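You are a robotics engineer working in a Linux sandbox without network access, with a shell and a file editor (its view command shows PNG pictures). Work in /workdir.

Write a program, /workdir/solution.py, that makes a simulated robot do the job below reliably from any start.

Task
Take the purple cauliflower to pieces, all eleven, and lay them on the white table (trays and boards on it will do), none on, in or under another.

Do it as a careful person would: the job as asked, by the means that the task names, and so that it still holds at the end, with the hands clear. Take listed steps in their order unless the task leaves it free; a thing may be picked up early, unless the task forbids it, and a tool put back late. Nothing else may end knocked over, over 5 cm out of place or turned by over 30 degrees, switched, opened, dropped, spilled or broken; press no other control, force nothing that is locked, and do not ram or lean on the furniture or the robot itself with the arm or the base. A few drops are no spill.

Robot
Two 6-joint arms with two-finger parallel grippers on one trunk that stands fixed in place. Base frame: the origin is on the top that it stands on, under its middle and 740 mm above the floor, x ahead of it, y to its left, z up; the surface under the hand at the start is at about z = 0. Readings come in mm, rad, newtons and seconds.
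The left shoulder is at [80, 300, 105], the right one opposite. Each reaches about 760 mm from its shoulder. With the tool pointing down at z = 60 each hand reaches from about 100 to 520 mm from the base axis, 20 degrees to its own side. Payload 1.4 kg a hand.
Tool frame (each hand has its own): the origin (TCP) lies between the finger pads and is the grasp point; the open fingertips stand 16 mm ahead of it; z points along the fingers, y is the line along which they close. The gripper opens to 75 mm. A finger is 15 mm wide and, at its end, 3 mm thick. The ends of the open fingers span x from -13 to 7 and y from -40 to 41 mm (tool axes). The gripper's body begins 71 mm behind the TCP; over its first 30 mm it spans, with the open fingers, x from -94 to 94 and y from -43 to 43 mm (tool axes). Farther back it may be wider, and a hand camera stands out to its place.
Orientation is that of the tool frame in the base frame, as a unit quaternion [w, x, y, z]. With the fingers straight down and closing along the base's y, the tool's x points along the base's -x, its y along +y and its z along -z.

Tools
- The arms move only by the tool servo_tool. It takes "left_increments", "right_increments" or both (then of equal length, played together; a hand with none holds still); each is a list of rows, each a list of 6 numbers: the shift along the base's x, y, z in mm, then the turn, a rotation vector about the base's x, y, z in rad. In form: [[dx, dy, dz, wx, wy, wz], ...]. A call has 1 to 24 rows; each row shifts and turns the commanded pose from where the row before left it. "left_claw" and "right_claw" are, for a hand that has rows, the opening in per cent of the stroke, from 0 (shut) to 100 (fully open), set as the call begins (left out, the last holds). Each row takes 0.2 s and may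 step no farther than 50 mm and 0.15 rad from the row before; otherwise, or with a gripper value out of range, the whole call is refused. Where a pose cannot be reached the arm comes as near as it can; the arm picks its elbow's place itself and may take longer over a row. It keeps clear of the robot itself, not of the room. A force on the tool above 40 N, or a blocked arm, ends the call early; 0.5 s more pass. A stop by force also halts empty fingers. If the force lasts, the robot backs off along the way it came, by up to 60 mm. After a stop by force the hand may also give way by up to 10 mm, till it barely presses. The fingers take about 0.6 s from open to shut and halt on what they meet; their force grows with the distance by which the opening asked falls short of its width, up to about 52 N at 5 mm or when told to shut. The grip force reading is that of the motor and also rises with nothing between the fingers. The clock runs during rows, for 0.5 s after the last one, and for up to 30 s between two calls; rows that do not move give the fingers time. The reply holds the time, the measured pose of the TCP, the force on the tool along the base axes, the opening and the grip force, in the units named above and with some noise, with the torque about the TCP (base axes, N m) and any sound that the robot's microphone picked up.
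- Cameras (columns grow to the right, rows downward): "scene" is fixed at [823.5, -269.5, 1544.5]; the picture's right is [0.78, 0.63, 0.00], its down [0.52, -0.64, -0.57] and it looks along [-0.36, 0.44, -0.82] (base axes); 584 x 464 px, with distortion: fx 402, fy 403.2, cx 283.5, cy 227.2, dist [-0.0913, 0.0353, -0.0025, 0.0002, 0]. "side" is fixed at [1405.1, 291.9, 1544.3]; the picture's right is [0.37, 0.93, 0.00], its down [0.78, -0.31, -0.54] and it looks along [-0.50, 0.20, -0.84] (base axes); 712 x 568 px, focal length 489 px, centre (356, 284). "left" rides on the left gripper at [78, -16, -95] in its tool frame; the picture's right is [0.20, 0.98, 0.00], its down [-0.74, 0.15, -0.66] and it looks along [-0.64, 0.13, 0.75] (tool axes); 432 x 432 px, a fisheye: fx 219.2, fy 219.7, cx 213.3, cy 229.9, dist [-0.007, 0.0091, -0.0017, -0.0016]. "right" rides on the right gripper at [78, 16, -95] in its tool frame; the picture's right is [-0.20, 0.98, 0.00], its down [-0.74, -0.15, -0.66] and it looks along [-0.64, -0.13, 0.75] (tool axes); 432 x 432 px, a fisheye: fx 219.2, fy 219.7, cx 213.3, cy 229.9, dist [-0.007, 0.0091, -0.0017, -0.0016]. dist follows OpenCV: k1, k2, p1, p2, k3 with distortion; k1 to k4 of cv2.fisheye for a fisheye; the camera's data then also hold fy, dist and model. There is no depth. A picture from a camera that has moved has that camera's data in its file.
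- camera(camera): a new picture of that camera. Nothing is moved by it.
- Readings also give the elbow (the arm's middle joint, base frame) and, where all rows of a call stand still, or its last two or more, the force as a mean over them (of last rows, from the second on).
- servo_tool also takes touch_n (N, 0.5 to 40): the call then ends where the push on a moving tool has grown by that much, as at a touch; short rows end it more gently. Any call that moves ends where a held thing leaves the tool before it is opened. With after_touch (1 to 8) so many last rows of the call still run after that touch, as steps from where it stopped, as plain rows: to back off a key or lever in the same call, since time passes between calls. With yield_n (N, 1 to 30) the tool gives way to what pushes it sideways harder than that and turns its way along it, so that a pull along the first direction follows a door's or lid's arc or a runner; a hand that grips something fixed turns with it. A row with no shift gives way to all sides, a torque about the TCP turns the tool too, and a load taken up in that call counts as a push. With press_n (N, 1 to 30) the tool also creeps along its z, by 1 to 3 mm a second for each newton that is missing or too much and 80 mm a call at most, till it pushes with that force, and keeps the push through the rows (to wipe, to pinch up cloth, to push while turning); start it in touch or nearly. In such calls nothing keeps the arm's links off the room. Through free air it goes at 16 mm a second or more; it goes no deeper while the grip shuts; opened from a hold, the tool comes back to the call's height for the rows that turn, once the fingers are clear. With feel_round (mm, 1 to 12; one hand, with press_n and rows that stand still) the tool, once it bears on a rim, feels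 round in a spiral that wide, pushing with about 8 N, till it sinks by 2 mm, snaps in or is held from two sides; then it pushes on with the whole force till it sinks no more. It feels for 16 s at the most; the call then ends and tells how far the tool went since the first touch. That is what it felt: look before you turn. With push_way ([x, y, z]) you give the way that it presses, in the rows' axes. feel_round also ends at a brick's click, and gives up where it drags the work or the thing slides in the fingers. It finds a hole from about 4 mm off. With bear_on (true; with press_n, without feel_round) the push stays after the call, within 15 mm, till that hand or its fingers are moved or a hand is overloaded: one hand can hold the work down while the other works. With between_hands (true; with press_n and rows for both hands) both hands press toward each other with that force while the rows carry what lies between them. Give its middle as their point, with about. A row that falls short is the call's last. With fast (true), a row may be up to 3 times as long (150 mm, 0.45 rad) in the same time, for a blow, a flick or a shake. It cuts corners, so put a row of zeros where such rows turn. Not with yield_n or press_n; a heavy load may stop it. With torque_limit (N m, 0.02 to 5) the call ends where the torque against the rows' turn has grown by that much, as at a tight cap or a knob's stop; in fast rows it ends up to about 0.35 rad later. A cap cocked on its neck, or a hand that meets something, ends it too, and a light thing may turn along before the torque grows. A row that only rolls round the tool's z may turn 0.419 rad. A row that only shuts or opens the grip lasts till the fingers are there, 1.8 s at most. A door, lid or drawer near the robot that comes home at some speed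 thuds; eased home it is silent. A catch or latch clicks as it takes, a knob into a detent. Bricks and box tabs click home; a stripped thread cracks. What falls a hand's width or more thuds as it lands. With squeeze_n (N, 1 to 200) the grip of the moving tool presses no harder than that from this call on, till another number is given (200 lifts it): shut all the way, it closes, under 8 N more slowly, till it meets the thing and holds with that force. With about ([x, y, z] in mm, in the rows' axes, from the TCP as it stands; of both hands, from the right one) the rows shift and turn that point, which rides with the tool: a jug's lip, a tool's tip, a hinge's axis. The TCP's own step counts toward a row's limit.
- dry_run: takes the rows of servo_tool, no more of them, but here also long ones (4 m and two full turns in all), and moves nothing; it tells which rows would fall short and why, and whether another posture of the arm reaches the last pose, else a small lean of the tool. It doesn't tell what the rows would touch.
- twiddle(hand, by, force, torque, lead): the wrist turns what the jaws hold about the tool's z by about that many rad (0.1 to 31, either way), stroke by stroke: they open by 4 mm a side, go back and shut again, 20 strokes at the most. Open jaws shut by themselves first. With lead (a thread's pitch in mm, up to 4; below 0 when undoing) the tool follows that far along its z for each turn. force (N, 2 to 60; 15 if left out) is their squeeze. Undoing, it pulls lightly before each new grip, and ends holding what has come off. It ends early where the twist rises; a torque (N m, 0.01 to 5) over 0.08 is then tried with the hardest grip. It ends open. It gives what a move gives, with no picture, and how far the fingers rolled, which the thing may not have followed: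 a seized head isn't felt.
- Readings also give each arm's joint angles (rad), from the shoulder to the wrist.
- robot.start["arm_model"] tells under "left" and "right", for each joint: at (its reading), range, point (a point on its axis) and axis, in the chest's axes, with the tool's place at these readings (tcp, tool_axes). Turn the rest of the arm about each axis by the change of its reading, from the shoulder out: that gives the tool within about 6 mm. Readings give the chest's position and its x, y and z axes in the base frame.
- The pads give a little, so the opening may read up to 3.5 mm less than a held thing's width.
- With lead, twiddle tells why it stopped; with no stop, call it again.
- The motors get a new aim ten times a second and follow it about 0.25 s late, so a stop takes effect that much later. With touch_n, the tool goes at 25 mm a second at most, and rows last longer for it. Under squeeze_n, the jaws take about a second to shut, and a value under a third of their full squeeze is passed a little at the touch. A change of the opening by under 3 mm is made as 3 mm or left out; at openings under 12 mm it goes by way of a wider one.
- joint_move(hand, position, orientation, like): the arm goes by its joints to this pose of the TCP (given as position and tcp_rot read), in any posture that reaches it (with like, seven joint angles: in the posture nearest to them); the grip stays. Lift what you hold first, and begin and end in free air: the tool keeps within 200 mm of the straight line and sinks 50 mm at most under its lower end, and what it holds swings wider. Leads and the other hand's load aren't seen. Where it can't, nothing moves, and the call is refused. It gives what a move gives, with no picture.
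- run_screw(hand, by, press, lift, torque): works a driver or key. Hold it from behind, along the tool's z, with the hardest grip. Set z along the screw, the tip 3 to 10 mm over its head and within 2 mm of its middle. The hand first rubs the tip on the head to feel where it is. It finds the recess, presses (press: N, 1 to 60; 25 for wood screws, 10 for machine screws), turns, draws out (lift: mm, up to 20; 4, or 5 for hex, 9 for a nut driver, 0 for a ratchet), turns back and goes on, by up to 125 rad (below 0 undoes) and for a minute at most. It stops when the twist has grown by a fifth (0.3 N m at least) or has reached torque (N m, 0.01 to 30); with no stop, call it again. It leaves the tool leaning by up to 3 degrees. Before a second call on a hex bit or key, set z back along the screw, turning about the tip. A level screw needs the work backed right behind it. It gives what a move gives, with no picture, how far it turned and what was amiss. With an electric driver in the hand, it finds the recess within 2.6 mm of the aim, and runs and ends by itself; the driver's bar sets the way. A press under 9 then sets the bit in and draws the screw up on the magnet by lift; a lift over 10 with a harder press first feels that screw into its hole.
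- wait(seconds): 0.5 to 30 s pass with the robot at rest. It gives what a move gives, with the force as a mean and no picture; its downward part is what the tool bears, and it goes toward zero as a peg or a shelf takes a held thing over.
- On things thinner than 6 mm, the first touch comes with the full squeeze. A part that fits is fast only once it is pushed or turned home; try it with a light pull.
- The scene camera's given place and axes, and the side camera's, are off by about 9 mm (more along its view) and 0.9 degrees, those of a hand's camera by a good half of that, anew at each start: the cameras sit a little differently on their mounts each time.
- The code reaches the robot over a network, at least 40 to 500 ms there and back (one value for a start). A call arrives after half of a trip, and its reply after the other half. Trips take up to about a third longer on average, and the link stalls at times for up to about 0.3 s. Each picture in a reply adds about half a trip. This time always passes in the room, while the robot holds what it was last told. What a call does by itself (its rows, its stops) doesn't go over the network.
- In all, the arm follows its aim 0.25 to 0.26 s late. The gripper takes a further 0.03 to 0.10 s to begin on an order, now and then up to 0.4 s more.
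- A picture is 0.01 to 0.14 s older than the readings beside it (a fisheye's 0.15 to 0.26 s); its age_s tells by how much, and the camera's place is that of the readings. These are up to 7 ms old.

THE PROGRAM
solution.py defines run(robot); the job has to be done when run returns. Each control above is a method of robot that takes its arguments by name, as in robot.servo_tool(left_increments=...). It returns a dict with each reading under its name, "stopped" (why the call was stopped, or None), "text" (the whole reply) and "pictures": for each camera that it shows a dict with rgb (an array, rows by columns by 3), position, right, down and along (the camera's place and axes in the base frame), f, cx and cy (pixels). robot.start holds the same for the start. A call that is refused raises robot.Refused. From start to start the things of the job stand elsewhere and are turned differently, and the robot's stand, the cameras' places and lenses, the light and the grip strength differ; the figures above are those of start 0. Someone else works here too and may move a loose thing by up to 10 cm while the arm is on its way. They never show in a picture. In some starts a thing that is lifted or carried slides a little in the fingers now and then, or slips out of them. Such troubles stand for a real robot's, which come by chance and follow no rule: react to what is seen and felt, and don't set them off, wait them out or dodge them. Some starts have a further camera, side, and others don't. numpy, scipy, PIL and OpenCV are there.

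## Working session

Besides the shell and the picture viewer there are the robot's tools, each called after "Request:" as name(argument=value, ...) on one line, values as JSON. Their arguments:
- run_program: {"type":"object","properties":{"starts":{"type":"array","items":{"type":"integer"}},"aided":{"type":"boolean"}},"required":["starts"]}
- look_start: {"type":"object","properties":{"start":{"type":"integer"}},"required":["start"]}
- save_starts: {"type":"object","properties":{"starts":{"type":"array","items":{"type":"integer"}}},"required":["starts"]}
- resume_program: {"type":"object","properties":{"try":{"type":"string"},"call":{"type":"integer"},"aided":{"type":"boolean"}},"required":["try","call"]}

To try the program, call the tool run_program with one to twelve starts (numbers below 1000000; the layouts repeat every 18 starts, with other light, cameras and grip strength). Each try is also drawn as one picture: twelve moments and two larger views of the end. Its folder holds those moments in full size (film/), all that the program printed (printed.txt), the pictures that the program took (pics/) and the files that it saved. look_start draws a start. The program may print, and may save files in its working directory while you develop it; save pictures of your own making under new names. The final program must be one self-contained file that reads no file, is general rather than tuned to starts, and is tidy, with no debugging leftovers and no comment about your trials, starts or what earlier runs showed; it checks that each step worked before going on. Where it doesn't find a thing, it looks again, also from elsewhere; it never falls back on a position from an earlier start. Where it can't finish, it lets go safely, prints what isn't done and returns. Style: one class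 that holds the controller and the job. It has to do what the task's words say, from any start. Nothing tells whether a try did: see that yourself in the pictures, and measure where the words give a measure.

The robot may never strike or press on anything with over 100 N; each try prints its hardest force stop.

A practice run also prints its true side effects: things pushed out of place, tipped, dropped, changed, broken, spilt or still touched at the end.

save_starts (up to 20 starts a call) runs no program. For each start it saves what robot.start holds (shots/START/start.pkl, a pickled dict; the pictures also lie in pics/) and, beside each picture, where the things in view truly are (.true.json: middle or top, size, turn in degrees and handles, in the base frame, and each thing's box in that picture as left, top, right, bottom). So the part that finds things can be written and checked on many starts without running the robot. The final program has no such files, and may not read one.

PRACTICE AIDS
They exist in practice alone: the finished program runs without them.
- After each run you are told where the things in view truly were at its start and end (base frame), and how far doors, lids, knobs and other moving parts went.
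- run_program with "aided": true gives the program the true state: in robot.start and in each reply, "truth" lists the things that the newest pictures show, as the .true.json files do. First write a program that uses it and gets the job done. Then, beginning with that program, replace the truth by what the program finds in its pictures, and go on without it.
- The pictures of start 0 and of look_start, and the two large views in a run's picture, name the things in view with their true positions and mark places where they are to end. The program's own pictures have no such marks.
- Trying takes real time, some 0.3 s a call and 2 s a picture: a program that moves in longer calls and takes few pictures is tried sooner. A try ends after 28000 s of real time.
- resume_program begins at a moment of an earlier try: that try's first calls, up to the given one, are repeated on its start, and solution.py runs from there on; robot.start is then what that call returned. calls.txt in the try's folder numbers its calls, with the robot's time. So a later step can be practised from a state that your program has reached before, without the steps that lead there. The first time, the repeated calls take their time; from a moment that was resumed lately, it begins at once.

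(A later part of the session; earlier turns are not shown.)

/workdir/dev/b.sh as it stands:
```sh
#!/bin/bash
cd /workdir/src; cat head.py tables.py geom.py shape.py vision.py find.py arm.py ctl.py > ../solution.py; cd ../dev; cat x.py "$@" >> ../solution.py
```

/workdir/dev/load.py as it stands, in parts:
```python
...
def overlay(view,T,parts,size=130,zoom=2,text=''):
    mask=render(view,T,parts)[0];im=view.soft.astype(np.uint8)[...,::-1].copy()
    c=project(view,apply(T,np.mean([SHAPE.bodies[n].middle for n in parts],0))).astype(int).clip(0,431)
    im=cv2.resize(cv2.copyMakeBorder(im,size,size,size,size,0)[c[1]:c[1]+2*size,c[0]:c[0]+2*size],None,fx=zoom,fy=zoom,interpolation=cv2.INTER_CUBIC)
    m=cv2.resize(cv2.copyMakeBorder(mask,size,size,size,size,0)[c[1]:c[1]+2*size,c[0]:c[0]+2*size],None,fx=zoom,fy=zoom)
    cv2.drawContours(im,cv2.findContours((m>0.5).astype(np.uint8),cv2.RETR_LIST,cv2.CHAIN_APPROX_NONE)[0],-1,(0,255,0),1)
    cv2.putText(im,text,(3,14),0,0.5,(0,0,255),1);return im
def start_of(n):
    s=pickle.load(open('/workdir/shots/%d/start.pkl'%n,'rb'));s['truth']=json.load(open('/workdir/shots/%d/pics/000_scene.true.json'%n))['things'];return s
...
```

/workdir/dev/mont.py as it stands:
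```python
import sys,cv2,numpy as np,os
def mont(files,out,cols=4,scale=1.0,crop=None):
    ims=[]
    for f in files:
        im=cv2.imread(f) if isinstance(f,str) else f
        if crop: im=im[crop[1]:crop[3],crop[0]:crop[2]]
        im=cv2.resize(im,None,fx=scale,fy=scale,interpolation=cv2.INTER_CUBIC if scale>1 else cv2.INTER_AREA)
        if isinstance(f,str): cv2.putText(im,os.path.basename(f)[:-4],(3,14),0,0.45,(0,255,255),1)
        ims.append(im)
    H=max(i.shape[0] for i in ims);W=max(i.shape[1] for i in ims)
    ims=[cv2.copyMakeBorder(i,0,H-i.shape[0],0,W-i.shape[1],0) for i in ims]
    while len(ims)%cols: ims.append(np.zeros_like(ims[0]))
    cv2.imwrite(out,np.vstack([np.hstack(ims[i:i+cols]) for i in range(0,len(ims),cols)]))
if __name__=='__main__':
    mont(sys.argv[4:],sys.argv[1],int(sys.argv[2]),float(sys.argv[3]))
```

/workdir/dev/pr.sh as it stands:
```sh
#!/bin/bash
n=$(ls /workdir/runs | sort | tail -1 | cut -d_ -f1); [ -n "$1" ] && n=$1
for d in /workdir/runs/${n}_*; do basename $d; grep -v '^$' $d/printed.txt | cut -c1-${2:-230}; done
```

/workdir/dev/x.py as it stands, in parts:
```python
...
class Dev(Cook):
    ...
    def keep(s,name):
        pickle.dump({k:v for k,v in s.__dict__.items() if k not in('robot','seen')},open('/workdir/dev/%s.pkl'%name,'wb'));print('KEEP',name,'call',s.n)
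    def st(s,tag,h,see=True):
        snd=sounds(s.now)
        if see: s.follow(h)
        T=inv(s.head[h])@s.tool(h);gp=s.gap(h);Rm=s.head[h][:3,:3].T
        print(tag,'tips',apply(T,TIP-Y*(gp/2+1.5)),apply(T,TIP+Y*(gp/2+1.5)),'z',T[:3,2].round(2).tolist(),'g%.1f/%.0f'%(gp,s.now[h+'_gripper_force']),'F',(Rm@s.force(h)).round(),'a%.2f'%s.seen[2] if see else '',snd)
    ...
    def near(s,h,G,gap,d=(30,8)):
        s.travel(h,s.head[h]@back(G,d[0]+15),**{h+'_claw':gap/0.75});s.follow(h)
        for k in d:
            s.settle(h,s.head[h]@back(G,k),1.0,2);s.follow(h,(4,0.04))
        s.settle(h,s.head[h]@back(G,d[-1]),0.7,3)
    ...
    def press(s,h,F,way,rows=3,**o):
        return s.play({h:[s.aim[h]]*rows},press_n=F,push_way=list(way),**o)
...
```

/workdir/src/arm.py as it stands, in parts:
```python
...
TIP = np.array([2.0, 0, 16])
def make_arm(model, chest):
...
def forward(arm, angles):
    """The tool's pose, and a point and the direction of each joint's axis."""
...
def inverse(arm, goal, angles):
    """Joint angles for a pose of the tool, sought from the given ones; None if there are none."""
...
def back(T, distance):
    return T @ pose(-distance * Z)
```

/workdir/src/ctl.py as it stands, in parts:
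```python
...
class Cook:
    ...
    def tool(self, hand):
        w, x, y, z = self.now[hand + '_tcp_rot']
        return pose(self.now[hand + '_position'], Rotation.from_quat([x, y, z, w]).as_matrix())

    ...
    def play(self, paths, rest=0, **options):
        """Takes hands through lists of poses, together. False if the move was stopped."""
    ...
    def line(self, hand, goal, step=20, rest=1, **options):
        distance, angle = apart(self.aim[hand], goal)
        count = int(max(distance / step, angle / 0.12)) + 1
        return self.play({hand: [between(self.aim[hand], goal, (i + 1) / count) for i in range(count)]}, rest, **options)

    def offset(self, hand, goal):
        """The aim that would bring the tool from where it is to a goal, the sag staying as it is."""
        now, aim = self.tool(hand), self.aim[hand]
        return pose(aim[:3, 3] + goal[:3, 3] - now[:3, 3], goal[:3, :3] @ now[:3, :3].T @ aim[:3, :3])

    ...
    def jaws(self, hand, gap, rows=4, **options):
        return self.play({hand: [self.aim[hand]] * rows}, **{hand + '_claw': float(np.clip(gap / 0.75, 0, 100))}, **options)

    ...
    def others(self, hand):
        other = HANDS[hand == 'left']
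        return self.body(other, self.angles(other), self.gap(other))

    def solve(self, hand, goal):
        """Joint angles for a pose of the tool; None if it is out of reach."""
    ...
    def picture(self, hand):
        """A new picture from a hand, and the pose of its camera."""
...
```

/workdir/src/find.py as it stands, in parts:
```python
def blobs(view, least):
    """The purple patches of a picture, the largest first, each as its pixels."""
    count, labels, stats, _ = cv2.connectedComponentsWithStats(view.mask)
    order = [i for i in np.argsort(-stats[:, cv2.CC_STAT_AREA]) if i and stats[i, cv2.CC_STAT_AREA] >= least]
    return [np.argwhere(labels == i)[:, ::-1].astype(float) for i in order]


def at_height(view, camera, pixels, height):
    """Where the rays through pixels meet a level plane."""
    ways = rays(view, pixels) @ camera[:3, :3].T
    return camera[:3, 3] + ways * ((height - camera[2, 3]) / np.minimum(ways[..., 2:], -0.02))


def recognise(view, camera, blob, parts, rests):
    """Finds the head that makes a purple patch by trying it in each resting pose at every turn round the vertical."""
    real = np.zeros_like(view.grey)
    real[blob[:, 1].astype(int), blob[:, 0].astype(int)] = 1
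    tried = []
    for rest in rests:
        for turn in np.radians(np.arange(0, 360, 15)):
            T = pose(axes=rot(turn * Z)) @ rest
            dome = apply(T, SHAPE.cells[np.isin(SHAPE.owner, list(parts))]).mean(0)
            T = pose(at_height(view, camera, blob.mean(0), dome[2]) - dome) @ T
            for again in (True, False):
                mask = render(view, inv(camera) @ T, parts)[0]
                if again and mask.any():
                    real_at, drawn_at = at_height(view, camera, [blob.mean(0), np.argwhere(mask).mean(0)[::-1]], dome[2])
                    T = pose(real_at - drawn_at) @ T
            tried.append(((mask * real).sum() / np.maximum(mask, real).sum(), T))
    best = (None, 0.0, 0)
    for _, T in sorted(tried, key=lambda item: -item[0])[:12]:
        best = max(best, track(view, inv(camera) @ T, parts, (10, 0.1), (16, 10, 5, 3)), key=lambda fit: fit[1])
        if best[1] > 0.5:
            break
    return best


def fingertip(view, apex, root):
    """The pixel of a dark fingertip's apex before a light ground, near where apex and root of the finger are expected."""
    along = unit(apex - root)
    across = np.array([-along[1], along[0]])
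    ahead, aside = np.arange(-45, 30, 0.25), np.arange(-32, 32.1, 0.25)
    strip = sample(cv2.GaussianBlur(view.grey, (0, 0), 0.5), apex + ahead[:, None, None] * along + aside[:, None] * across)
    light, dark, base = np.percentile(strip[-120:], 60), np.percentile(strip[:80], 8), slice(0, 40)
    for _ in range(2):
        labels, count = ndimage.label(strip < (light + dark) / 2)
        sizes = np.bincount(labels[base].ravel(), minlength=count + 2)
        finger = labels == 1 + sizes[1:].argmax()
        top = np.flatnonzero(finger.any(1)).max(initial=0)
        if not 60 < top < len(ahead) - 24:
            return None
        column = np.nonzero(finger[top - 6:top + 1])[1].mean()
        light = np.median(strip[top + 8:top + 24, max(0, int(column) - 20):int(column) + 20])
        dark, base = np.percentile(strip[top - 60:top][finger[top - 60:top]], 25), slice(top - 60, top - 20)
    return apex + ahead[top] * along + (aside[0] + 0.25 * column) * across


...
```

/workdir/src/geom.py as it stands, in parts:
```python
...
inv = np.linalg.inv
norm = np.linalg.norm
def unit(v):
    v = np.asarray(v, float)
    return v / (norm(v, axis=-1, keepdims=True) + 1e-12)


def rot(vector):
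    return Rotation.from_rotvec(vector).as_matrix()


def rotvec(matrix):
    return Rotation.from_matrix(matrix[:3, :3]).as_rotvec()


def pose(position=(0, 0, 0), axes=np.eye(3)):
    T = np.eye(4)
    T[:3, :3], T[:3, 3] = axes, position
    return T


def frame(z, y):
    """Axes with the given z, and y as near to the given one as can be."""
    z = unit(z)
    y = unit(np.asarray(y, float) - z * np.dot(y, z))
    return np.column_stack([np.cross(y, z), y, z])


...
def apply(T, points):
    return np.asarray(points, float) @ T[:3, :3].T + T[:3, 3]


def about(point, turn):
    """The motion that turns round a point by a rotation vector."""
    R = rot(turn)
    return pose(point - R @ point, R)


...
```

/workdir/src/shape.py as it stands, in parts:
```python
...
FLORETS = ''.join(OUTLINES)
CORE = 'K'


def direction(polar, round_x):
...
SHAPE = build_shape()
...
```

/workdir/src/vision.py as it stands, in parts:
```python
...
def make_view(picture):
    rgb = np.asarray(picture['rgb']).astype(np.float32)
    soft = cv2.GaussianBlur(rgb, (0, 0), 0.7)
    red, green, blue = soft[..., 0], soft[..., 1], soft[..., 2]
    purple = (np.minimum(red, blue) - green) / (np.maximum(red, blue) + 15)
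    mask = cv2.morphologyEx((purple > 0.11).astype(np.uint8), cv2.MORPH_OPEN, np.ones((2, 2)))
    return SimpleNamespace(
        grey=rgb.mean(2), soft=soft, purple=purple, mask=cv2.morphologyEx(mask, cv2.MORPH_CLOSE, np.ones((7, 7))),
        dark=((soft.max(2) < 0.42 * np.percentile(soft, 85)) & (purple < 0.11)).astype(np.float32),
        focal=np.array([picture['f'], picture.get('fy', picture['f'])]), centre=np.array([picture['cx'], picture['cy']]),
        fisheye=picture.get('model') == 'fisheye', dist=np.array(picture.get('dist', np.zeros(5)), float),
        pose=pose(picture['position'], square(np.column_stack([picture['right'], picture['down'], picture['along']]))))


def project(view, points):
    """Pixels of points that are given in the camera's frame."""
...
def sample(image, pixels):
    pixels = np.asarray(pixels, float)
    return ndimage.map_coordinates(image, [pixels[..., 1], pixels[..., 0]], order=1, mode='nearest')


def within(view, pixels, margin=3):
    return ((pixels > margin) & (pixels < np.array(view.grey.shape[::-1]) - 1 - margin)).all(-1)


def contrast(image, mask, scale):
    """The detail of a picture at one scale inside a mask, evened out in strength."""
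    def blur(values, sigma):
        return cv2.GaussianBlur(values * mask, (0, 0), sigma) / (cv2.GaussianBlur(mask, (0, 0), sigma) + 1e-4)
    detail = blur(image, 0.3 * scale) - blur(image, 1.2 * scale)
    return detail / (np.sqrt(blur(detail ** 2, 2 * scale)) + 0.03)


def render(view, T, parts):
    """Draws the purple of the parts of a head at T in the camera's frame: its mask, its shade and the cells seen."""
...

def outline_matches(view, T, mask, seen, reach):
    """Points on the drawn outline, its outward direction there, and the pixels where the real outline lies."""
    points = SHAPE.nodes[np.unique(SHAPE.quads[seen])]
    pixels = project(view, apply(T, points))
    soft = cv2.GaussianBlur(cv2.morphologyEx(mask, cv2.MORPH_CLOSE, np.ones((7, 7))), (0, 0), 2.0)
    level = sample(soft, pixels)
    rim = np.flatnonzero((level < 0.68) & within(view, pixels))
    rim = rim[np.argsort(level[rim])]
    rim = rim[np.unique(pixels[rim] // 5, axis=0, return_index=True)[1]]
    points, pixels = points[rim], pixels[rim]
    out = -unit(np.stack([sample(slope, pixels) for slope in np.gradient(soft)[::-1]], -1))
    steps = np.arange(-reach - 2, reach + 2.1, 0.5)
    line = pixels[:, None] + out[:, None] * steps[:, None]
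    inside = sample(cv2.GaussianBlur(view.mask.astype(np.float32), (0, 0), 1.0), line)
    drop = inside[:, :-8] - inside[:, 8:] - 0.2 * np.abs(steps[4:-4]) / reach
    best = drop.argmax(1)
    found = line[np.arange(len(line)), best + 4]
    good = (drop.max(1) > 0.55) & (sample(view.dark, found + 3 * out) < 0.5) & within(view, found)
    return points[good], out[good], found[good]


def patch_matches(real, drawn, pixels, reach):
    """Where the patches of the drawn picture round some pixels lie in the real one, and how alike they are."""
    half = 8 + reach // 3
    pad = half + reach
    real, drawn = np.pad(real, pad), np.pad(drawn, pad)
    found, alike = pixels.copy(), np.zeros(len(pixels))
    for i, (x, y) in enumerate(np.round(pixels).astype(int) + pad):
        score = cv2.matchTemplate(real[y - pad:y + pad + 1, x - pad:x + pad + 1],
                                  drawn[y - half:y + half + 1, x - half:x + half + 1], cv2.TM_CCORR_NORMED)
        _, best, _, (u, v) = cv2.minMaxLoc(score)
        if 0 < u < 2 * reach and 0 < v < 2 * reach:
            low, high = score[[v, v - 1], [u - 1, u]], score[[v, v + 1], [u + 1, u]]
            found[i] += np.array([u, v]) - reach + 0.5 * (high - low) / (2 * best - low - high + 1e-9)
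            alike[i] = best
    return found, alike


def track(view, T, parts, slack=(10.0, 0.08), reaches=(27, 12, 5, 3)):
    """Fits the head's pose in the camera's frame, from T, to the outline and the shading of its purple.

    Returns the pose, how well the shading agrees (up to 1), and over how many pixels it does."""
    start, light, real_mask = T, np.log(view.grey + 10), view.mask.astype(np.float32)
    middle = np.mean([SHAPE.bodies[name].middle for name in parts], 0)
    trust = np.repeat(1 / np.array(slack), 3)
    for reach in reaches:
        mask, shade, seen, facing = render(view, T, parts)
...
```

Request:
resume_program(try="057_start0", call=7)

```text
start 0: the program crashed; ended at 19 s after 0 calls; force stops 0; side effects: none; picture: runs/058_start0/film.png
truly, at the start (base frame, mm): white table top [468.0, -45.0, 0.0], turned 0.0 degrees; purple cauliflower middle [436.0, 103.0, 31.0], turned 4.0 degrees; purple floret middle [498.0, 108.0, 30.0], turned 4.0 degrees; purple floret middle [487.0, 105.0, 55.0], turned 4.0 degrees; purple floret middle [488.0, 82.0, 33.0], turned 4.0 degrees; purple floret middle [461.0, 104.0, 71.0], turned 4.0 degrees; purple floret middle [467.0, 81.0, 56.0], turned 4.0 degrees; purple floret middle [464.0, 65.0, 32.0], turned 4.0 degrees; purple floret middle [435.0, 95.0, 67.0], turned 4.0 degrees; purple floret middle [438.0, 69.0, 38.0], turned 4.0 degrees; purple floret middle [417.0, 98.0, 55.0], turned 4.0 degrees; purple floret middle [419.0, 80.0, 35.0], turned 4.0 degrees; yellow parts board middle [458.0, 87.0, 6.0], turned -176.0 degrees
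truly, at the end (base frame, mm): white table top [468.0, -45.0, 0.0], turned 0.0 degrees; purple cauliflower middle [436.0, 103.0, 31.0], turned 4.0 degrees; purple floret middle [498.0, 108.0, 30.0], turned 4.0 degrees; purple floret middle [487.0, 105.0, 55.0], turned 4.0 degrees; purple floret middle [488.0, 82.0, 33.0], turned 4.0 degrees; purple floret middle [461.0, 104.0, 71.0], turned 4.0 degrees; purple floret middle [467.0, 81.0, 56.0], turned 4.0 degrees; purple floret middle [464.0, 65.0, 32.0], turned 4.0 degrees; purple floret middle [435.0, 95.0, 67.0], turned 4.0 degrees; purple floret middle [438.0, 69.0, 38.0], turned 4.0 degrees; purple floret middle [417.0, 98.0, 55.0], turned 4.0 degrees; purple floret middle [419.0, 80.0, 35.0], turned 4.0 degrees; yellow parts board middle [458.0, 87.0, 6.0], turned -176.0 degrees
Traceback (most recent call last):
  File "solution.py", line 775, in run
    G=g.place(h,[26,-43,70],[-0.15,0.2,-0.96],[0.12,-1,0],gap)
  File "solution.py", line 759, in place
    return max(out,key=lambda o:o[0])[1]
           ~~~^^^^^^^^^^^^^^^^^^^^^^^
ValueError: max() iterable argument is empty
```

```bash
cd /workdir; dev/pr.sh
```

```text
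058_start0
Traceback (most recent call last):
  File "solution.py", line 775, in run
    G=g.place(h,[26,-43,70],[-0.15,0.2,-0.96],[0.12,-1,0],gap)
  File "solution.py", line 759, in place
    return max(out,key=lambda o:o[0])[1]
           ~~~^^^^^^^^^^^^^^^^^^^^^^^
ValueError: max() iterable argument is empty
```

```bash
cd /workdir; cat > tmp/a.py <<'E'
exec(open('/workdir/dev/load.py').read())
s=start_of(0);chest=pose(s['chest position'],np.array(s['chest axes']).T);arm=make_arm(s['arm_model']['left'],chest)
print(arm.limits,arm.home);print(forward(arm,arm.home)[1])
for z in (40,70,100,130,160,200):
  out=[]
  for r in(150,200,250,300,350,400,450,500):
    ok=[]
    for lean in range(-60,91,5):
        a=np.radians(lean);G=pose([60+r,300,z],frame([np.sin(a),0,-np.cos(a)],Y))
        if inverse(arm,G,arm.home) is not None: ok.append(lean)
    out.append('%d:%d..%d'%(r,min(ok),max(ok)))
  print(z,out)
E
python3 tmp/a.py
```

```text
[[-2.6 -1.5  0.  -1.5  0.  -2.1]
 [ 3.   2.1  3.1  1.5  3.1  2.1]] [0.  0.4 1.3 1.4 1.6 0. ]
[[ 60.1 300.1  64.2]
 [ 80.1 299.9 105.1]
 [190.5 298.9 344.9]
 [442.5 296.7 356.8]
 [481.8 296.3 282.7]
 [442.2 296.2 247.6]]
40 ['150:-50..50', '200:-40..60', '250:-30..60', '300:-20..65', '350:-15..80', '400:-5..80', '450:0..85', '500:10..90']
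70 ['150:-35..55', '200:-30..65', '250:-25..65', '300:-15..70', '350:-10..85', '400:-5..85', '450:5..90', '500:15..90']
100 ['150:-25..55', '200:-20..70', '250:-15..75', '300:-10..80', '350:-5..90', '400:0..90', '450:10..90', '500:20..90']
130 ['150:-10..60', '200:-10..70', '250:-10..80', '300:-5..85', '350:0..90', '400:5..90', '450:15..90', '500:20..90']
160 ['150:0..65', '200:0..75', '250:0..90', '300:0..90', '350:5..90', '400:10..90', '450:20..90', '500:25..90']
200 ['150:15..70', '200:10..80', '250:10..90', '300:10..90', '350:15..90', '400:20..90', '450:25..90', '500:30..90']
```

```bash
cd /workdir; cat >> dev/x.py <<'E'
    def turn_plan(s,h,tip2,y,gap,goal):
        "grip and planar path that brings the head nearest to goal"
        H=s.head[h];c=np.array([20,-37,0.]);p0,p1=apply(H,c),apply(goal,c);ang=rotvec(goal[:3,:3]@H[:3,:3].T)[2];best=(-1,);oth=s.others(h)
        for lx in(0,.15,-.15,.3,-.3,.45,-.45):
          for ly in(.15,0,.3):
            R=frame([lx,ly,-1],y);cc=np.array(tip2,float)-R[:,1]*(gap/2+1.5)
            for A in(R,R@rot(np.pi*Z)):
                G=pose(cc-A@TIP,A);q=s.solve(h,H@back(G,45))
                if q is None: continue
                n=0;path=[]
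                for k in np.linspace(0,1,13):
                    Mo=pose((p1-p0)*[k,k,0])@about(p0,ang*k*Z);q=inverse(s.arm[h],Mo@H@back(G,25),q)
                    if q is None: break
                    n=k;path.append(Mo)
                sc=n-0.05*abs(lx)-0.05*abs(ly-.15)
                if sc>best[0]: best=(sc,G,path)
        return best
E
cat > dev/f2.py <<'E'
def run(robot):
    g=Dev(robot,'w435');h='left';gap=48
    d=unit((np.array([458,87,0])-g.arm[h].points[0])*[1,1,0]);R=np.column_stack([np.cross(d,Z),d,Z]);goal=pose(np.array([458,87,12])-40*d-R@[20,-37,0],R)
    sc,G,path=g.turn_plan(h,[26,-43,70],[0.12,-1,0],gap,goal);print(sc,len(path),G[:3,2]*100)
    g.near(h,G,gap);g.st('near',h)
    g.line(h,g.offset(h,g.head[h]@G),4);g.st('down',h)
    g.press(h,4,-Z);g.st('press',h)
    g.jaws(h,0,8,squeeze_n=9);g.st('shut',h)
    A=g.aim[h];rel=inv(g.tool(h))@g.head[h]
    g.play({h:[M@A for M in path]},2);g.head[h]=g.tool(h)@rel;g.st('turned',h)
    g.jaws(h,gap,3);g.head[h]=g.tool(h)@rel;g.line(h,back(g.aim[h],35));g.st('off',h);print(g.head[h],goal)
    g.keep('c0')
    print('\n'*2500)
E
dev/b.sh f2.py
```

```text
(no output)
```

Request:
resume_program(try="057_start0", call=7)

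```text
start 0: the program ran to its end; ended at 53 s after 25 calls; force stops 0; side effects: none; picture: runs/059_start0/film.png
truly, at the start (base frame, mm): white table top [468.0, -45.0, 0.0], turned 0.0 degrees; purple cauliflower middle [436.0, 103.0, 31.0], turned 4.0 degrees; purple floret middle [498.0, 108.0, 30.0], turned 4.0 degrees; purple floret middle [487.0, 105.0, 55.0], turned 4.0 degrees; purple floret middle [488.0, 82.0, 33.0], turned 4.0 degrees; purple floret middle [461.0, 104.0, 71.0], turned 4.0 degrees; purple floret middle [467.0, 81.0, 56.0], turned 4.0 degrees; purple floret middle [464.0, 65.0, 32.0], turned 4.0 degrees; purple floret middle [435.0, 95.0, 67.0], turned 4.0 degrees; purple floret middle [438.0, 69.0, 38.0], turned 4.0 degrees; purple floret middle [417.0, 98.0, 55.0], turned 4.0 degrees; purple floret middle [419.0, 80.0, 35.0], turned 4.0 degrees; yellow parts board middle [458.0, 87.0, 6.0], turned -176.0 degrees
truly, at the end (base frame, mm): white table top [468.0, -45.0, 0.0], turned 0.0 degrees; purple cauliflower middle [449.0, 111.0, 31.0], turned -105.0 degrees; purple floret middle [433.0, 51.0, 30.0], turned -105.0 degrees; purple floret middle [434.0, 63.0, 55.0], turned -105.0 degrees; purple floret middle [413.0, 69.0, 33.0], turned -105.0 degrees; purple floret middle [442.0, 87.0, 71.0], turned -105.0 degrees; purple floret middle [418.0, 90.0, 56.0], turned -105.0 degrees; purple floret middle [404.0, 98.0, 32.0], turned -105.0 degrees; purple floret middle [442.0, 115.0, 67.0], turned -105.0 degrees; purple floret middle [416.0, 121.0, 38.0], turned -105.0 degrees; purple floret middle [451.0, 131.0, 55.0], turned -105.0 degrees; purple floret middle [432.0, 136.0, 35.0], turned -105.0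 degrees; yellow parts board middle [458.0, 87.0, 6.0], turned -176.0 degrees
```

```bash
cd /workdir; dev/pr.sh
```

```text
059_start0
0.985 13 [ 28.4  14.2 -94.8]
near tips [ 25.6 -42.5  73.7] [17.8  7.6 79.7] z [0.28, 0.16, -0.95] g48.1/0 F [ 2. -1.  5.] a0.70 
down tips [ 25.6 -42.4  73.5] [17.8  7.5 78.9] z [0.29, 0.15, -0.95] g47.8/0 F [ 1. -0.  6.] a0.69 
press tips [ 25.6 -42.4  73.4] [17.8  7.5 78.9] z [0.29, 0.15, -0.94] g47.8/0 F [ 2. -1.  5.] a0.69 
shut tips [ 24.1 -38.1  74.5] [19.2  0.4 77.1] z [0.3, 0.1, -0.95] g35.9/13 F [ 1. -1.  5.] a0.67 
turned tips [ 23.9 -36.7  74.6] [19.4 -0.9 77. ] z [0.3, 0.1, -0.95] g33.1/11 F [ 1. -2.  1.] a0.10 
off tips [ 13.1 -50.1 100.9] [  6.6   0.7 103.3] z [0.3, 0.08, -0.95] g48.3/0 F [ 0. -3. -2.] a0.19 
[[ -0.4   0.9  -0.1 475.3]
 [ -0.9  -0.4   0.  103.4]
 [  0.    0.1   1.   11.7]
 [  0.    0.    0.    1. ]] [[ -0.5   0.9   0.  464.8]
 [ -0.9  -0.5   0.  106. ]
 [  0.   -0.    1.   12. ]
 [  0.    0.    0.    1. ]]
KEEP c0 call 32
```

```bash
cd /workdir; cat >> dev/x.py <<'E'
    def shot(s,text='',size=135,zoom=1.4):
        view,T,a=s.seen;mask=render(view,T,s.parts)[0];im=view.soft.astype(np.uint8)[...,::-1].copy()
        c=project(view,apply(T,np.mean([SHAPE.bodies[n].middle for n in s.parts],0))).astype(int).clip(0,431)
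        cut=lambda a,i:cv2.resize(cv2.copyMakeBorder(a,size,size,size,size,0)[c[1]:c[1]+2*size,c[0]:c[0]+2*size],None,fx=zoom,fy=zoom,interpolation=i)
        im=cut(im,cv2.INTER_CUBIC);m=cut(mask,cv2.INTER_LINEAR)
        cv2.drawContours(im,cv2.findContours((m>0.5).astype(np.uint8),cv2.RETR_LIST,cv2.CHAIN_APPROX_NONE)[0],-1,(0,255,0),1)
        cv2.putText(im,'%s %.2f'%(text,a),(3,14),0,0.5,(0,0,255),1);SHOTS.append(im)
SHOTS=[]
def end(cols=4,last=12):
    ims=SHOTS[-last:]
    while ims and len(ims)%cols: ims.append(0*ims[0])
    if ims: cv2.imwrite('/workdir/tmp/m.png',np.vstack([np.hstack(ims[i:i+cols]) for i in range(0,len(ims),cols)]))
    print('\n'*2500)
E
sed -i 's/        if see: s.follow(h)$/        if see: s.follow(h);s.shot(tag)/' dev/x.py
ls runs/059*/pics; cd runs/059*/pics;  python3 /workdir/dev/mont.py /workdir/tmp/m.png 3 1.1 $(ls *left.png | tail -3)
```

```text
012_left.json
012_left.png
016_left.json
016_left.png
020_left.json
020_left.png
023_left.json
023_left.png
028_left.json
028_left.png
030_left.json
030_left.png
032_left.json
032_left.png
035_left.json
035_left.png
039_left.json
039_left.png
042_left.json
042_left.png
```

View /workdir/tmp/m.png

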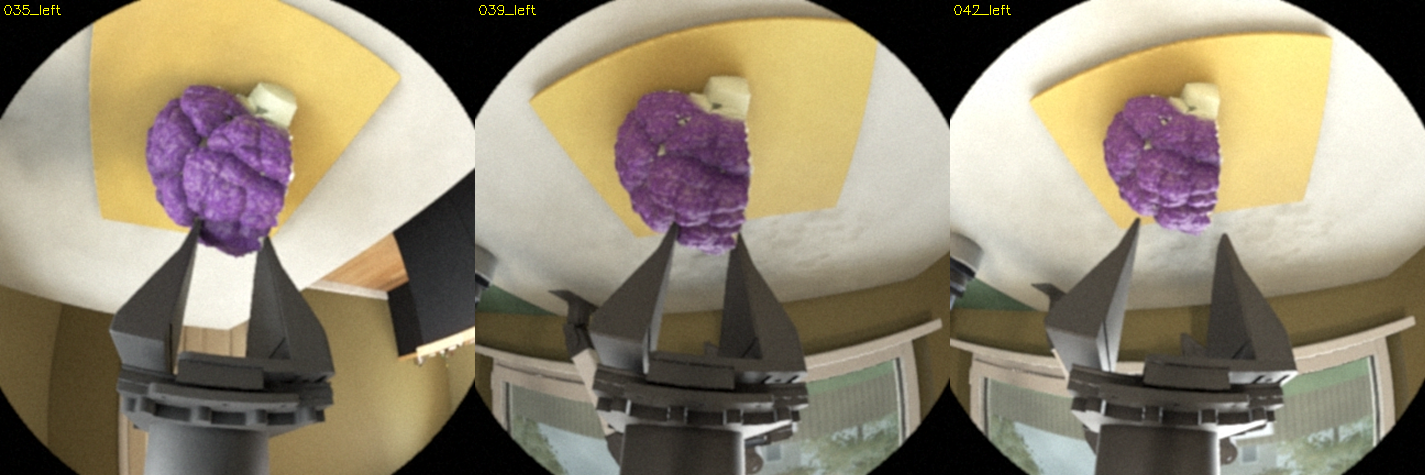

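```bash
cd /workdir; cat >> dev/load.py <<'E'
from PIL import Image
def pic(f):
    d=json.load(open(f[:-4]+'.json'));d['rgb']=np.array(Image.open(f).convert('RGB'));return d
E
cat > tmp/a.py <<'E'
exec(open('/workdir/dev/load.py').read())
ims=[]
for n in('035','039','042'):
    v=make_view(pic('runs/059_start0/pics/%s_left.png'%n));t=time.time()
    T,a,k=recognise(v,v.pose,blobs(v,150)[0],FLORETS+'K',[pose([0,0,12])]);print(a,k,(v.pose@T)[:3,3],np.degrees(rotvec(v.pose@T)),time.time()-t)
    ims.append(overlay(v,T,FLORETS+'K',110,2))
mont(ims,'tmp/m.png',3)
E
python3 tmp/a.py
```

```text
0.6707642078399658 14200 [443.9 122.3   8.5] [ 2.4 -0.4  5.7] 1.6269872188568115
0.15423886477947235 12972 [468.3 101.    8.8] [   1.7   -2.  -103.4] 4.759802341461182
0.2735835611820221 9458 [466.  104.2  10.1] [   1.1   -0.1 -102.4] 4.416689157485962
```

```bash
cd /workdir; cat > tmp/a.py <<'E'
exec(open('/workdir/dev/load.py').read())
ims=[]
for n in('035','039'):
    v=make_view(pic('runs/059_start0/pics/%s_left.png'%n))
    T,a,k=recognise(v,v.pose,blobs(v,150)[0],FLORETS+'K',[pose([0,0,12])])
    mask,shade,_,_=render(v,T,FLORETS+'K');m=v.mask.astype(np.float32)
    real=contrast(np.log(v.grey+10),m,3)*m;dr=contrast(shade,mask,3)*mask
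    c=np.argwhere(m).mean(0).astype(int);cut=lambda a:cv2.resize(a[c[0]-85:c[0]+85,c[1]-85:c[1]+85],None,fx=2.4,fy=2.4,interpolation=cv2.INTER_CUBIC)
    g=lambda a:cv2.cvtColor(np.clip(128+80*a,0,255).astype(np.uint8),cv2.COLOR_GRAY2BGR)
    ims+=[cut(pic('runs/059_start0/pics/%s_left.png'%n)['rgb'][...,::-1].copy()),cut(g(real)),cut(g(dr))]
mont(ims,'tmp/m.png',3)
E
python3 tmp/a.py; cat dev/mktab.py dev/mktab2.py | cut -c1-260
```

```text
exec(open('/workdir/dev/base.py').read());exec(open('/workdir/dev/model.py').read())
d=pickle.load(open('/workdir/dev/dome.pkl','rb'));c0,D0,r0=d['c0'],d['D'],d['r']
vs=[]
for dd,(s,i,use,p,R) in zip(pickle.load(open('/workdir/dev/views_all.pkl','rb')),d['views']):
    v=View.__new__(View);v.__dict__=dd;v.p,v.R,v.use=p,R,use
    if use: vs.append(v)
n0=unit([np.cos(1.22),-np.sin(1.22)*.707,np.sin(1.22)*.707]);e1=unit(np.array([-1,0,0.])+n0*n0[0]);e2=np.cross(n0,e1)
if e2[2]<0:e2=-e2
def rad(D):
    ang=np.degrees(np.arccos((D@n0).clip(-1,1)));a,b=D@e1,D@e2;k=ang/(np.hypot(a,b)+1e-9)
    return ndi.map_coordinates(r0,[(b*k+50)/0.6,(a*k+73)/0.6],order=1,mode='nearest')
st=0.5
TH,PH=np.meshgrid(np.arange(0+st/2,144,st),np.arange(90-st/2,0,-st))
t,p=np.radians(TH),np.radians(PH);D=np.stack([np.cos(t),-np.sin(t)*np.cos(p),np.sin(t)*np.sin(p)],-1)
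R=rad(D);P=c0+D*R[...,None]
Ps=c0+D*cv2.GaussianBlur(R,(0,0),7)[...,None];N=np.cross(np.gradient(Ps,axis=1),np.gradient(Ps,axis=0));N/=np.linalg.norm(N,axis=-1,keepdims=True);N*=np.sign((N*D).sum(-1))[...,None]
S=0;W=0;PU=0;C=0
for v in vs:
    g=np.log(v.rgb.astype(np.float32).mean(2)+10);pu=purpleness(cv2.GaussianBlur(v.rgb,(0,0),0.7))
    m=cv2.morphologyEx((pu>0.1).astype(np.uint8),cv2.MORPH_CLOSE,np.ones((7,7))).astype(np.float32)
    lo=cv2.GaussianBlur(g*m,(0,0),14)/(cv2.GaussianBlur(m,(0,0),14)+1e-6)
    e=v.p-P;dist=np.linalg.norm(e,axis=-1);w=(np.clip((e*N).sum(-1)/dist-0.35,0,0.4)*np.minimum(1,(110/dist)**2))**2
    uv=v.proj(P);w=w*(uv.min(-1)>2)*(uv.max(-1)<429);mm=samp(m,uv)
    PU=PU+w*mm;C=C+w;S=S+w*(mm>0.99)*samp(g-lo,uv);W=W+w*(mm>0.99)
S=S/(W+1e-9);PU=PU/(C+1e-9)
pickle.dump(dict(R=R,S=S,PU=PU,W=W),open('/workdir/dev/tab.pkl','wb'))
im=np.vstack([np.clip(128+S*300,0,255),PU*255,np.clip((R-50)*6.5,0,255),np.clip(W*150,0,255)]).astype(np.uint8)
cv2.imwrite('/workdir/tmp/m.png',cv2.resize(np.hstack([im[:360],im[360:]]),None,fx=2,fy=2))
print(S[PU>0.8].std())
import pickle,numpy as np,cv2
from scipy import ndimage as ndi
d=pickle.load(open('/workdir/dev/tab.pkl','rb'));R,S,PU,W=d['R'],d['S'],d['PU'],d['W']
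TH=np.arange(0.25,144,0.5)[None]
def down(a,k): return a.reshape(a.shape[0]//k,k,a.shape[1]//k,k).mean((1,3))
pu=ndi.binary_fill_holes(down(PU,3)>0.5);pu[:,-3:]=False
lab,n=ndi.label(ndi.binary_opening(pu));pu=lab==np.bincount(lab[lab>0]).argmax()
w=(W>1e-3)*1.0;s=down(S*w,3)/(down(w,3)+1e-6)
sh=np.clip(np.round((s+0.55)/0.1),0,9).astype(int)
rows=[''.join(str(v) if p else '.' for v,p in zip(a,b)) for a,b in zip(sh,pu)]
cap=np.interp(TH,[0,128,134,140,144],[99,99,68,58,50]);flo=np.interp(TH,[0,128,140,144],[60,60,52,46])
Rr=np.clip(R,flo,cap)
r=cv2.resize(cv2.GaussianBlur(np.pad(Rr,((3,3),(3,3)),mode='edge'),(0,0),1.0),None,fx=1,fy=1)[3::6,3::6]
r=ndi.map_coordinates(cv2.GaussianBlur(Rr,(0,0),1.0,borderType=cv2.BORDER_REPLICATE),np.meshgrid(np.arange(31)*6-0.5,np.arange(49)*6-0.5,indexing='ij'),order=1,mode='nearest')
r[:,0]=r[:,0].mean()
rr=[''.join('%02d'%round(v) for v in a) for a in r]
open('/workdir/src/tables.py','w').write('''# The cauliflower's dome by direction from its heart. Columns run from the tip (0 degrees) to the stem (144 degrees),
# rows from the upright cut face to the one that it lies on.
# Its radius in mm, two digits for every 3 degrees:
RADIUS = """
%s
"""
# Its shade from dark (0) to light (9), a digit for every 1.5 degrees; a dot where it is not purple:
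SHADE = """
%s
"""
'''%('\n'.join(rr),'\n'.join(rows)))
```

View /workdir/tmp/m.png

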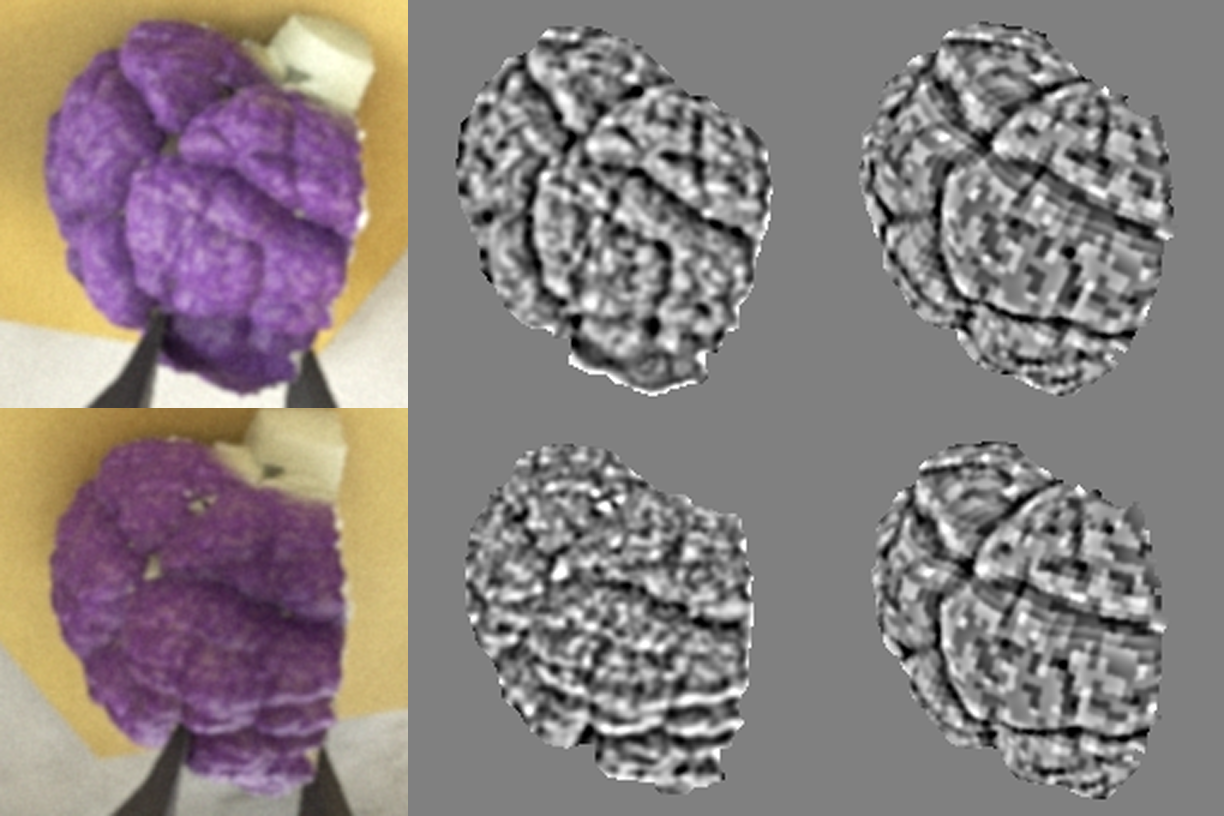

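```bash
cd /workdir; cp -r src dev/src_v1; python3 - <<'E'
s=open('/workdir/src/vision.py').read()
s=s.replace("""    mask = cv2.morphologyEx((purple > 0.11)""","""    yellow = (np.minimum(red, green) - blue) / (np.maximum(red, green) + 15)
    mask = cv2.morphologyEx((purple > 0.11)""")
s=s.replace("""        grey=rgb.mean(2), soft=soft, purple=purple, mask=cv2.morphologyEx(mask, cv2.MORPH_CLOSE, np.ones((7, 7))),
""","""        grey=rgb.mean(2), soft=soft, purple=purple, yellow=yellow,
        mask=cv2.morphologyEx(mask, cv2.MORPH_CLOSE, np.ones((7, 7))),
""")
a=s.index('def outline_matches');b=s.index('def patch_matches');c=s.index('def track')
new1='''def edge_matches(view, image, pixels, out, reach, least):
    """The pixels where an image falls off most steeply along the outward directions, and whether it does so enough."""
    steps = np.arange(-reach - 2, reach + 2.1, 0.5)
    line = pixels[:, None] + out[:, None] * steps[:, None]
    values = sample(cv2.GaussianBlur(image.astype(np.float32), (0, 0), 1.0), line)
    drop = values[:, :-8] - values[:, 8:]
    best = (drop * (1 - 0.25 * np.abs(steps[4:-4]) / reach)).argmax(1)
    near = np.clip(drop - 0.6 * drop[np.arange(len(drop)), best, None], 0, None) * (np.abs(np.arange(drop.shape[1]) - best[:, None]) < 5)
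    found = pixels + out * (near @ steps[4:-4] / (near.sum(1) + 1e-9))[:, None]
    return found, (near.max(1, initial=0) > 0.4 * least) & (sample(view.dark, found + 3 * out) < 0.5) & within(view, found)


def outline_matches(view, T, mask, seen, reach):
    """Points on the drawn purple's outline, its outward direction there, and where the real outline lies, if it does."""
    points = SHAPE.nodes[np.unique(SHAPE.quads[seen])]
    pixels = project(view, apply(T, points))
    soft = cv2.GaussianBlur(cv2.morphologyEx(mask, cv2.MORPH_CLOSE, np.ones((7, 7))), (0, 0), 2.0)
    level = sample(soft, pixels)
    rim = np.flatnonzero((level < 0.68) & within(view, pixels) & (sample(ndimage.maximum_filter(view.dark, 5), pixels) < 0.5))
    rim = rim[np.argsort(level[rim])]
    rim = rim[np.unique(pixels[rim] // 5, axis=0, return_index=True)[1]]
    out = -unit(np.stack([sample(slope, pixels[rim]) for slope in np.gradient(soft)[::-1]], -1))
    return points[rim], out, *edge_matches(view, view.mask, pixels[rim], out, reach, 0.55)


def board_matches(view, B, reach):
    """Likewise for the outline of the board, whose top is at B in the camera's frame."""
    eye, points, outward = inv(B)[:3, 3], [], []
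    for way in (X, Y, -X, -Y):
        edge = way * BOARD - Z * BOARD * (eye @ way > np.abs(way) @ BOARD)
        points.append(edge + np.linspace(-0.9, 0.9, 25)[:, None] * np.cross(Z, way) * BOARD)
        outward.append(np.tile(way, (25, 1)))
    points, outward = np.vstack(points), np.vstack(outward)
    pixels = project(view, apply(B, points))
    out = unit(project(view, apply(B, points + np.cross(Z, outward))) - pixels)[:, ::-1] * [1, -1]
    found, good = edge_matches(view, view.yellow.clip(0, None), pixels, out, reach, 0.17)
    return points, out, found, good & (sample(view.mask, found + 3 * out) < 0.5) & within(view, pixels)


'''
new2='''def track(view, T, B, parts, slack=(10.0, 0.08), reaches=(27, 12, 5, 3)):
    """Fits the poses of the head (T) and of the board that it lies on (B, or None) in the camera's frame to a picture.

    Returns both, and the share of the head's outline that fits."""
    start, light, real_mask = T, np.log(view.grey + 10), view.mask.astype(np.float32)
    middle = np.mean([SHAPE.bodies[name].middle for name in parts], 0)
    trust = np.r_[np.repeat(1 / np.array(slack), 3), 0.02, 0.02, 2]
    for reach in reaches:
        mask, shade, seen, facing = render(view, T, parts)
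        edge, out, found, good = outline_matches(view, T, mask, seen, reach)
        if good.sum() < 8:
            return start, B, 0.0
        cells = SHAPE.cells[seen[facing > 0.3]]
        pixels = project(view, apply(T, cells))
        pick = np.flatnonzero(within(view, pixels) & (sample(ndimage.minimum_filter(mask, 7), pixels) > 0.5))
        pick = pick[np.unique(pixels[pick] // (9 + reach // 3), axis=0, return_index=True)[1]]
        scale = 2.8 + 0.08 * reach
        real, drawn = contrast(light, real_mask, scale) * real_mask, contrast(shade, mask, scale) * mask
        spots, alike = patch_matches(real, drawn, pixels[pick], reach)
        matches = [(edge, out, found, 0.6 * good)]
        matches += [(cells[pick], np.tile(way, (len(pick), 1)), spots, np.clip(3 * (alike - 0.45), 0, 1)) for way in np.eye(2)]
        rim = board_matches(view, T if B is None else B, reach + 2)
        matches.append((*rim[:3], rim[3] * (B is not None)))
        points, ways, targets, weight = (np.concatenate(column) for column in zip(*matches))
        on_board = np.arange(len(points)) >= len(points) - len(rim[0])
        for width in np.geomspace(reach, 0.7 + reach / 20, 12):
            plane = T if B is None else B
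            there, pivot = np.where(on_board[:, None], apply(plane, points), apply(T, points)), apply(T, middle)
            now = project(view, there)
            slopes = 10 * np.stack([((project(view, there + 0.1 * way) - now) * ways).sum(1) for way in (X, Y, Z)], 1)
            miss = ((targets - now) * ways).sum(1)
            off = np.where(on_board | (np.arange(len(points)) < len(edge)), miss, norm(targets - now, axis=1))
            w = weight / (1 + (off / width) ** 2) / max(1, width / 3)
            turning = np.cross(there - pivot, slopes)
            sliding = np.c_[slopes @ plane[:3, :2], turning @ plane[:3, 2]] * on_board[:, None]
            back = np.r_[apply(start, middle) - pivot, rotvec(start[:3, :3] @ T[:3, :3].T), 0, 0, 0]
            rows = np.vstack([np.c_[slopes, turning, sliding] * w[:, None], np.diag(trust)])
            step = np.linalg.lstsq(rows, np.r_[miss * w, back * trust], rcond=None)[0]
            motion = pose(step[:3]) @ about(pivot, step[3:6])
            T = motion @ T
            if B is not None:
                B = motion @ pose(B[:3, :2] @ step[6:8]) @ about(pivot, step[8] * B[:3, 2]) @ B
    pixel = norm(apply(T, middle)) / view.focal[0]
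    return T, B, float(np.mean(good / (1 + (miss[:len(edge)] / max(1.5, 1.2 / pixel)) ** 2)))
'''
s=s[:a]+new1+s[b:c]+new2
open('/workdir/src/vision.py','w').write(s)
s=open('/workdir/src/shape.py').read()
s=s.replace("CORE = 'K'\n","CORE = 'K'\nBOARD = np.array([120.0, 100.0, 12.0])  # half its length, half its width, and its thickness\n")
open('/workdir/src/shape.py','w').write(s)
s=open('/workdir/src/find.py').read()
a=s.index('def recognise');b=s.index('def fingertip')
s=s[:a]+'''def find_board(view, camera, near):
    """The pose of the top of the yellow board round a point, roughly; None if there is none."""
    grid = np.stack(np.meshgrid(np.arange(-240, 241, 3.0), np.arange(-240, 241, 3.0), [0]), -1)[:, :, 0] + [*near[:2], BOARD[2]]
    pixels = project(view, apply(inv(camera), grid))
    known = within(view, pixels) & (sample(view.dark + view.mask, pixels) < 0.5)
    vote = (np.clip((sample(view.yellow, pixels) - 0.3) * 10, -1, 1) * known).astype(np.float32)
    tried = []
    for turn in np.radians(np.arange(0, 180, 4)):
        inside = (np.abs((grid - grid[80, 80])[25:-25, 25:-25] @ rot(turn * Z)) < BOARD).all(-1)
        _, score, _, (u, v) = cv2.minMaxLoc(cv2.filter2D(vote, -1, inside.astype(np.float32) / inside.sum()))
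        tried.append((score, pose(grid[v, u], rot(turn * Z))))
    score, B = max(tried, key=lambda item: item[0])
    return B if score > 0.25 else None


def recognise(view, camera, blob, parts, rests, board):
    """Finds the head that makes a purple patch by trying it in each resting pose at every turn round the vertical."""
    real = np.zeros_like(view.grey)
    real[blob[:, 1].astype(int), blob[:, 0].astype(int)] = 1
    tried = []
    for rest in rests:
        for turn in np.radians(np.arange(0, 360, 15)):
            T = pose(axes=rot(turn * Z)) @ rest
            dome = apply(T, SHAPE.cells[np.isin(SHAPE.owner, list(parts))]).mean(0)
            T = pose(at_height(view, camera, blob.mean(0), dome[2]) - dome) @ T
            for again in (True, False):
                mask = render(view, inv(camera) @ T, parts)[0]
                if again and mask.any():
                    real_at, drawn_at = at_height(view, camera, [blob.mean(0), np.argwhere(mask).mean(0)[::-1]], dome[2])
                    T = pose(real_at - drawn_at) @ T
            tried.append(((mask * real).sum() / np.maximum(mask, real).sum(), T))
    best, B = (None, None, 0.0), None if board is None else inv(camera) @ board
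    for _, T in sorted(tried, key=lambda item: -item[0])[:8]:
        best = max(best, track(view, inv(camera) @ T, B, parts, (10, 0.1), (20, 10, 5, 3)), key=lambda fit: fit[2])
        if best[2] > 0.7:
            break
    return best


'''+s[b:]
open('/workdir/src/find.py','w').write(s)
E
cat >> dev/load.py <<'E'
def over2(view,T,B,parts,zoom=1.0,text=''):
    mask=render(view,T,parts)[0];im=cv2.resize(view.soft.astype(np.uint8)[...,::-1].copy(),None,fx=zoom,fy=zoom);m=cv2.resize(mask,None,fx=zoom,fy=zoom)
    cv2.drawContours(im,cv2.findContours((m>0.5).astype(np.uint8),cv2.RETR_LIST,cv2.CHAIN_APPROX_NONE)[0],-1,(0,255,0),1)
    if B is not None:
        p,o,f,g=board_matches(view,B,5)
        for q,k in zip(project(view,apply(B,p)),g): cv2.circle(im,tuple(((q+.5)*zoom-.5).round().astype(int).tolist()),1,(255,0,0) if k else (0,0,255),-1)
    cv2.putText(im,text,(3,14),0,0.5,(0,0,255),1);return im
E
cat > tmp/a.py <<'E'
exec(open('/workdir/dev/load.py').read())
ims=[]
for f in ['runs/057_start0/pics/010_left.png','runs/057_start2/pics/006_left.png']+sorted(glob.glob('runs/059_start0/pics/*left.png')):
    v=make_view(pic(f));t=time.time();b=blobs(v,150)[0]
    B0=find_board(v,v.pose,at_height(v,v.pose,b.mean(0),55))
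    T,B,a=recognise(v,v.pose,b,FLORETS+'K',[pose([0,0,12])],B0);P=inv(T)@B
    print(f[-12:],'%.2f'%a,(v.pose@T)[:3,3],np.degrees(rotvec(v.pose@T)),P[:3,3],np.degrees(rotvec(P))[2].round(1)%180,'%.1f'%(time.time()-t))
    ims.append(over2(v,T,B,FLORETS+'K',0.9))
mont(ims[:2]+ims[-6:],'tmp/m.png',4)
E
python3 tmp/a.py
```

```text
Traceback (most recent call last):
  File "/workdir/tmp/a.py", line 6, in <module>
    T,B,a=recognise(v,v.pose,b,FLORETS+'K',[pose([0,0,12])],B0);P=inv(T)@B
                                                                  ~~~~~~^~
ValueError: matmul: Input operand 1 does not have enough dimensions (has 0, gufunc core with signature (n?,k),(k,m?)->(n?,m?) requires 1)
```

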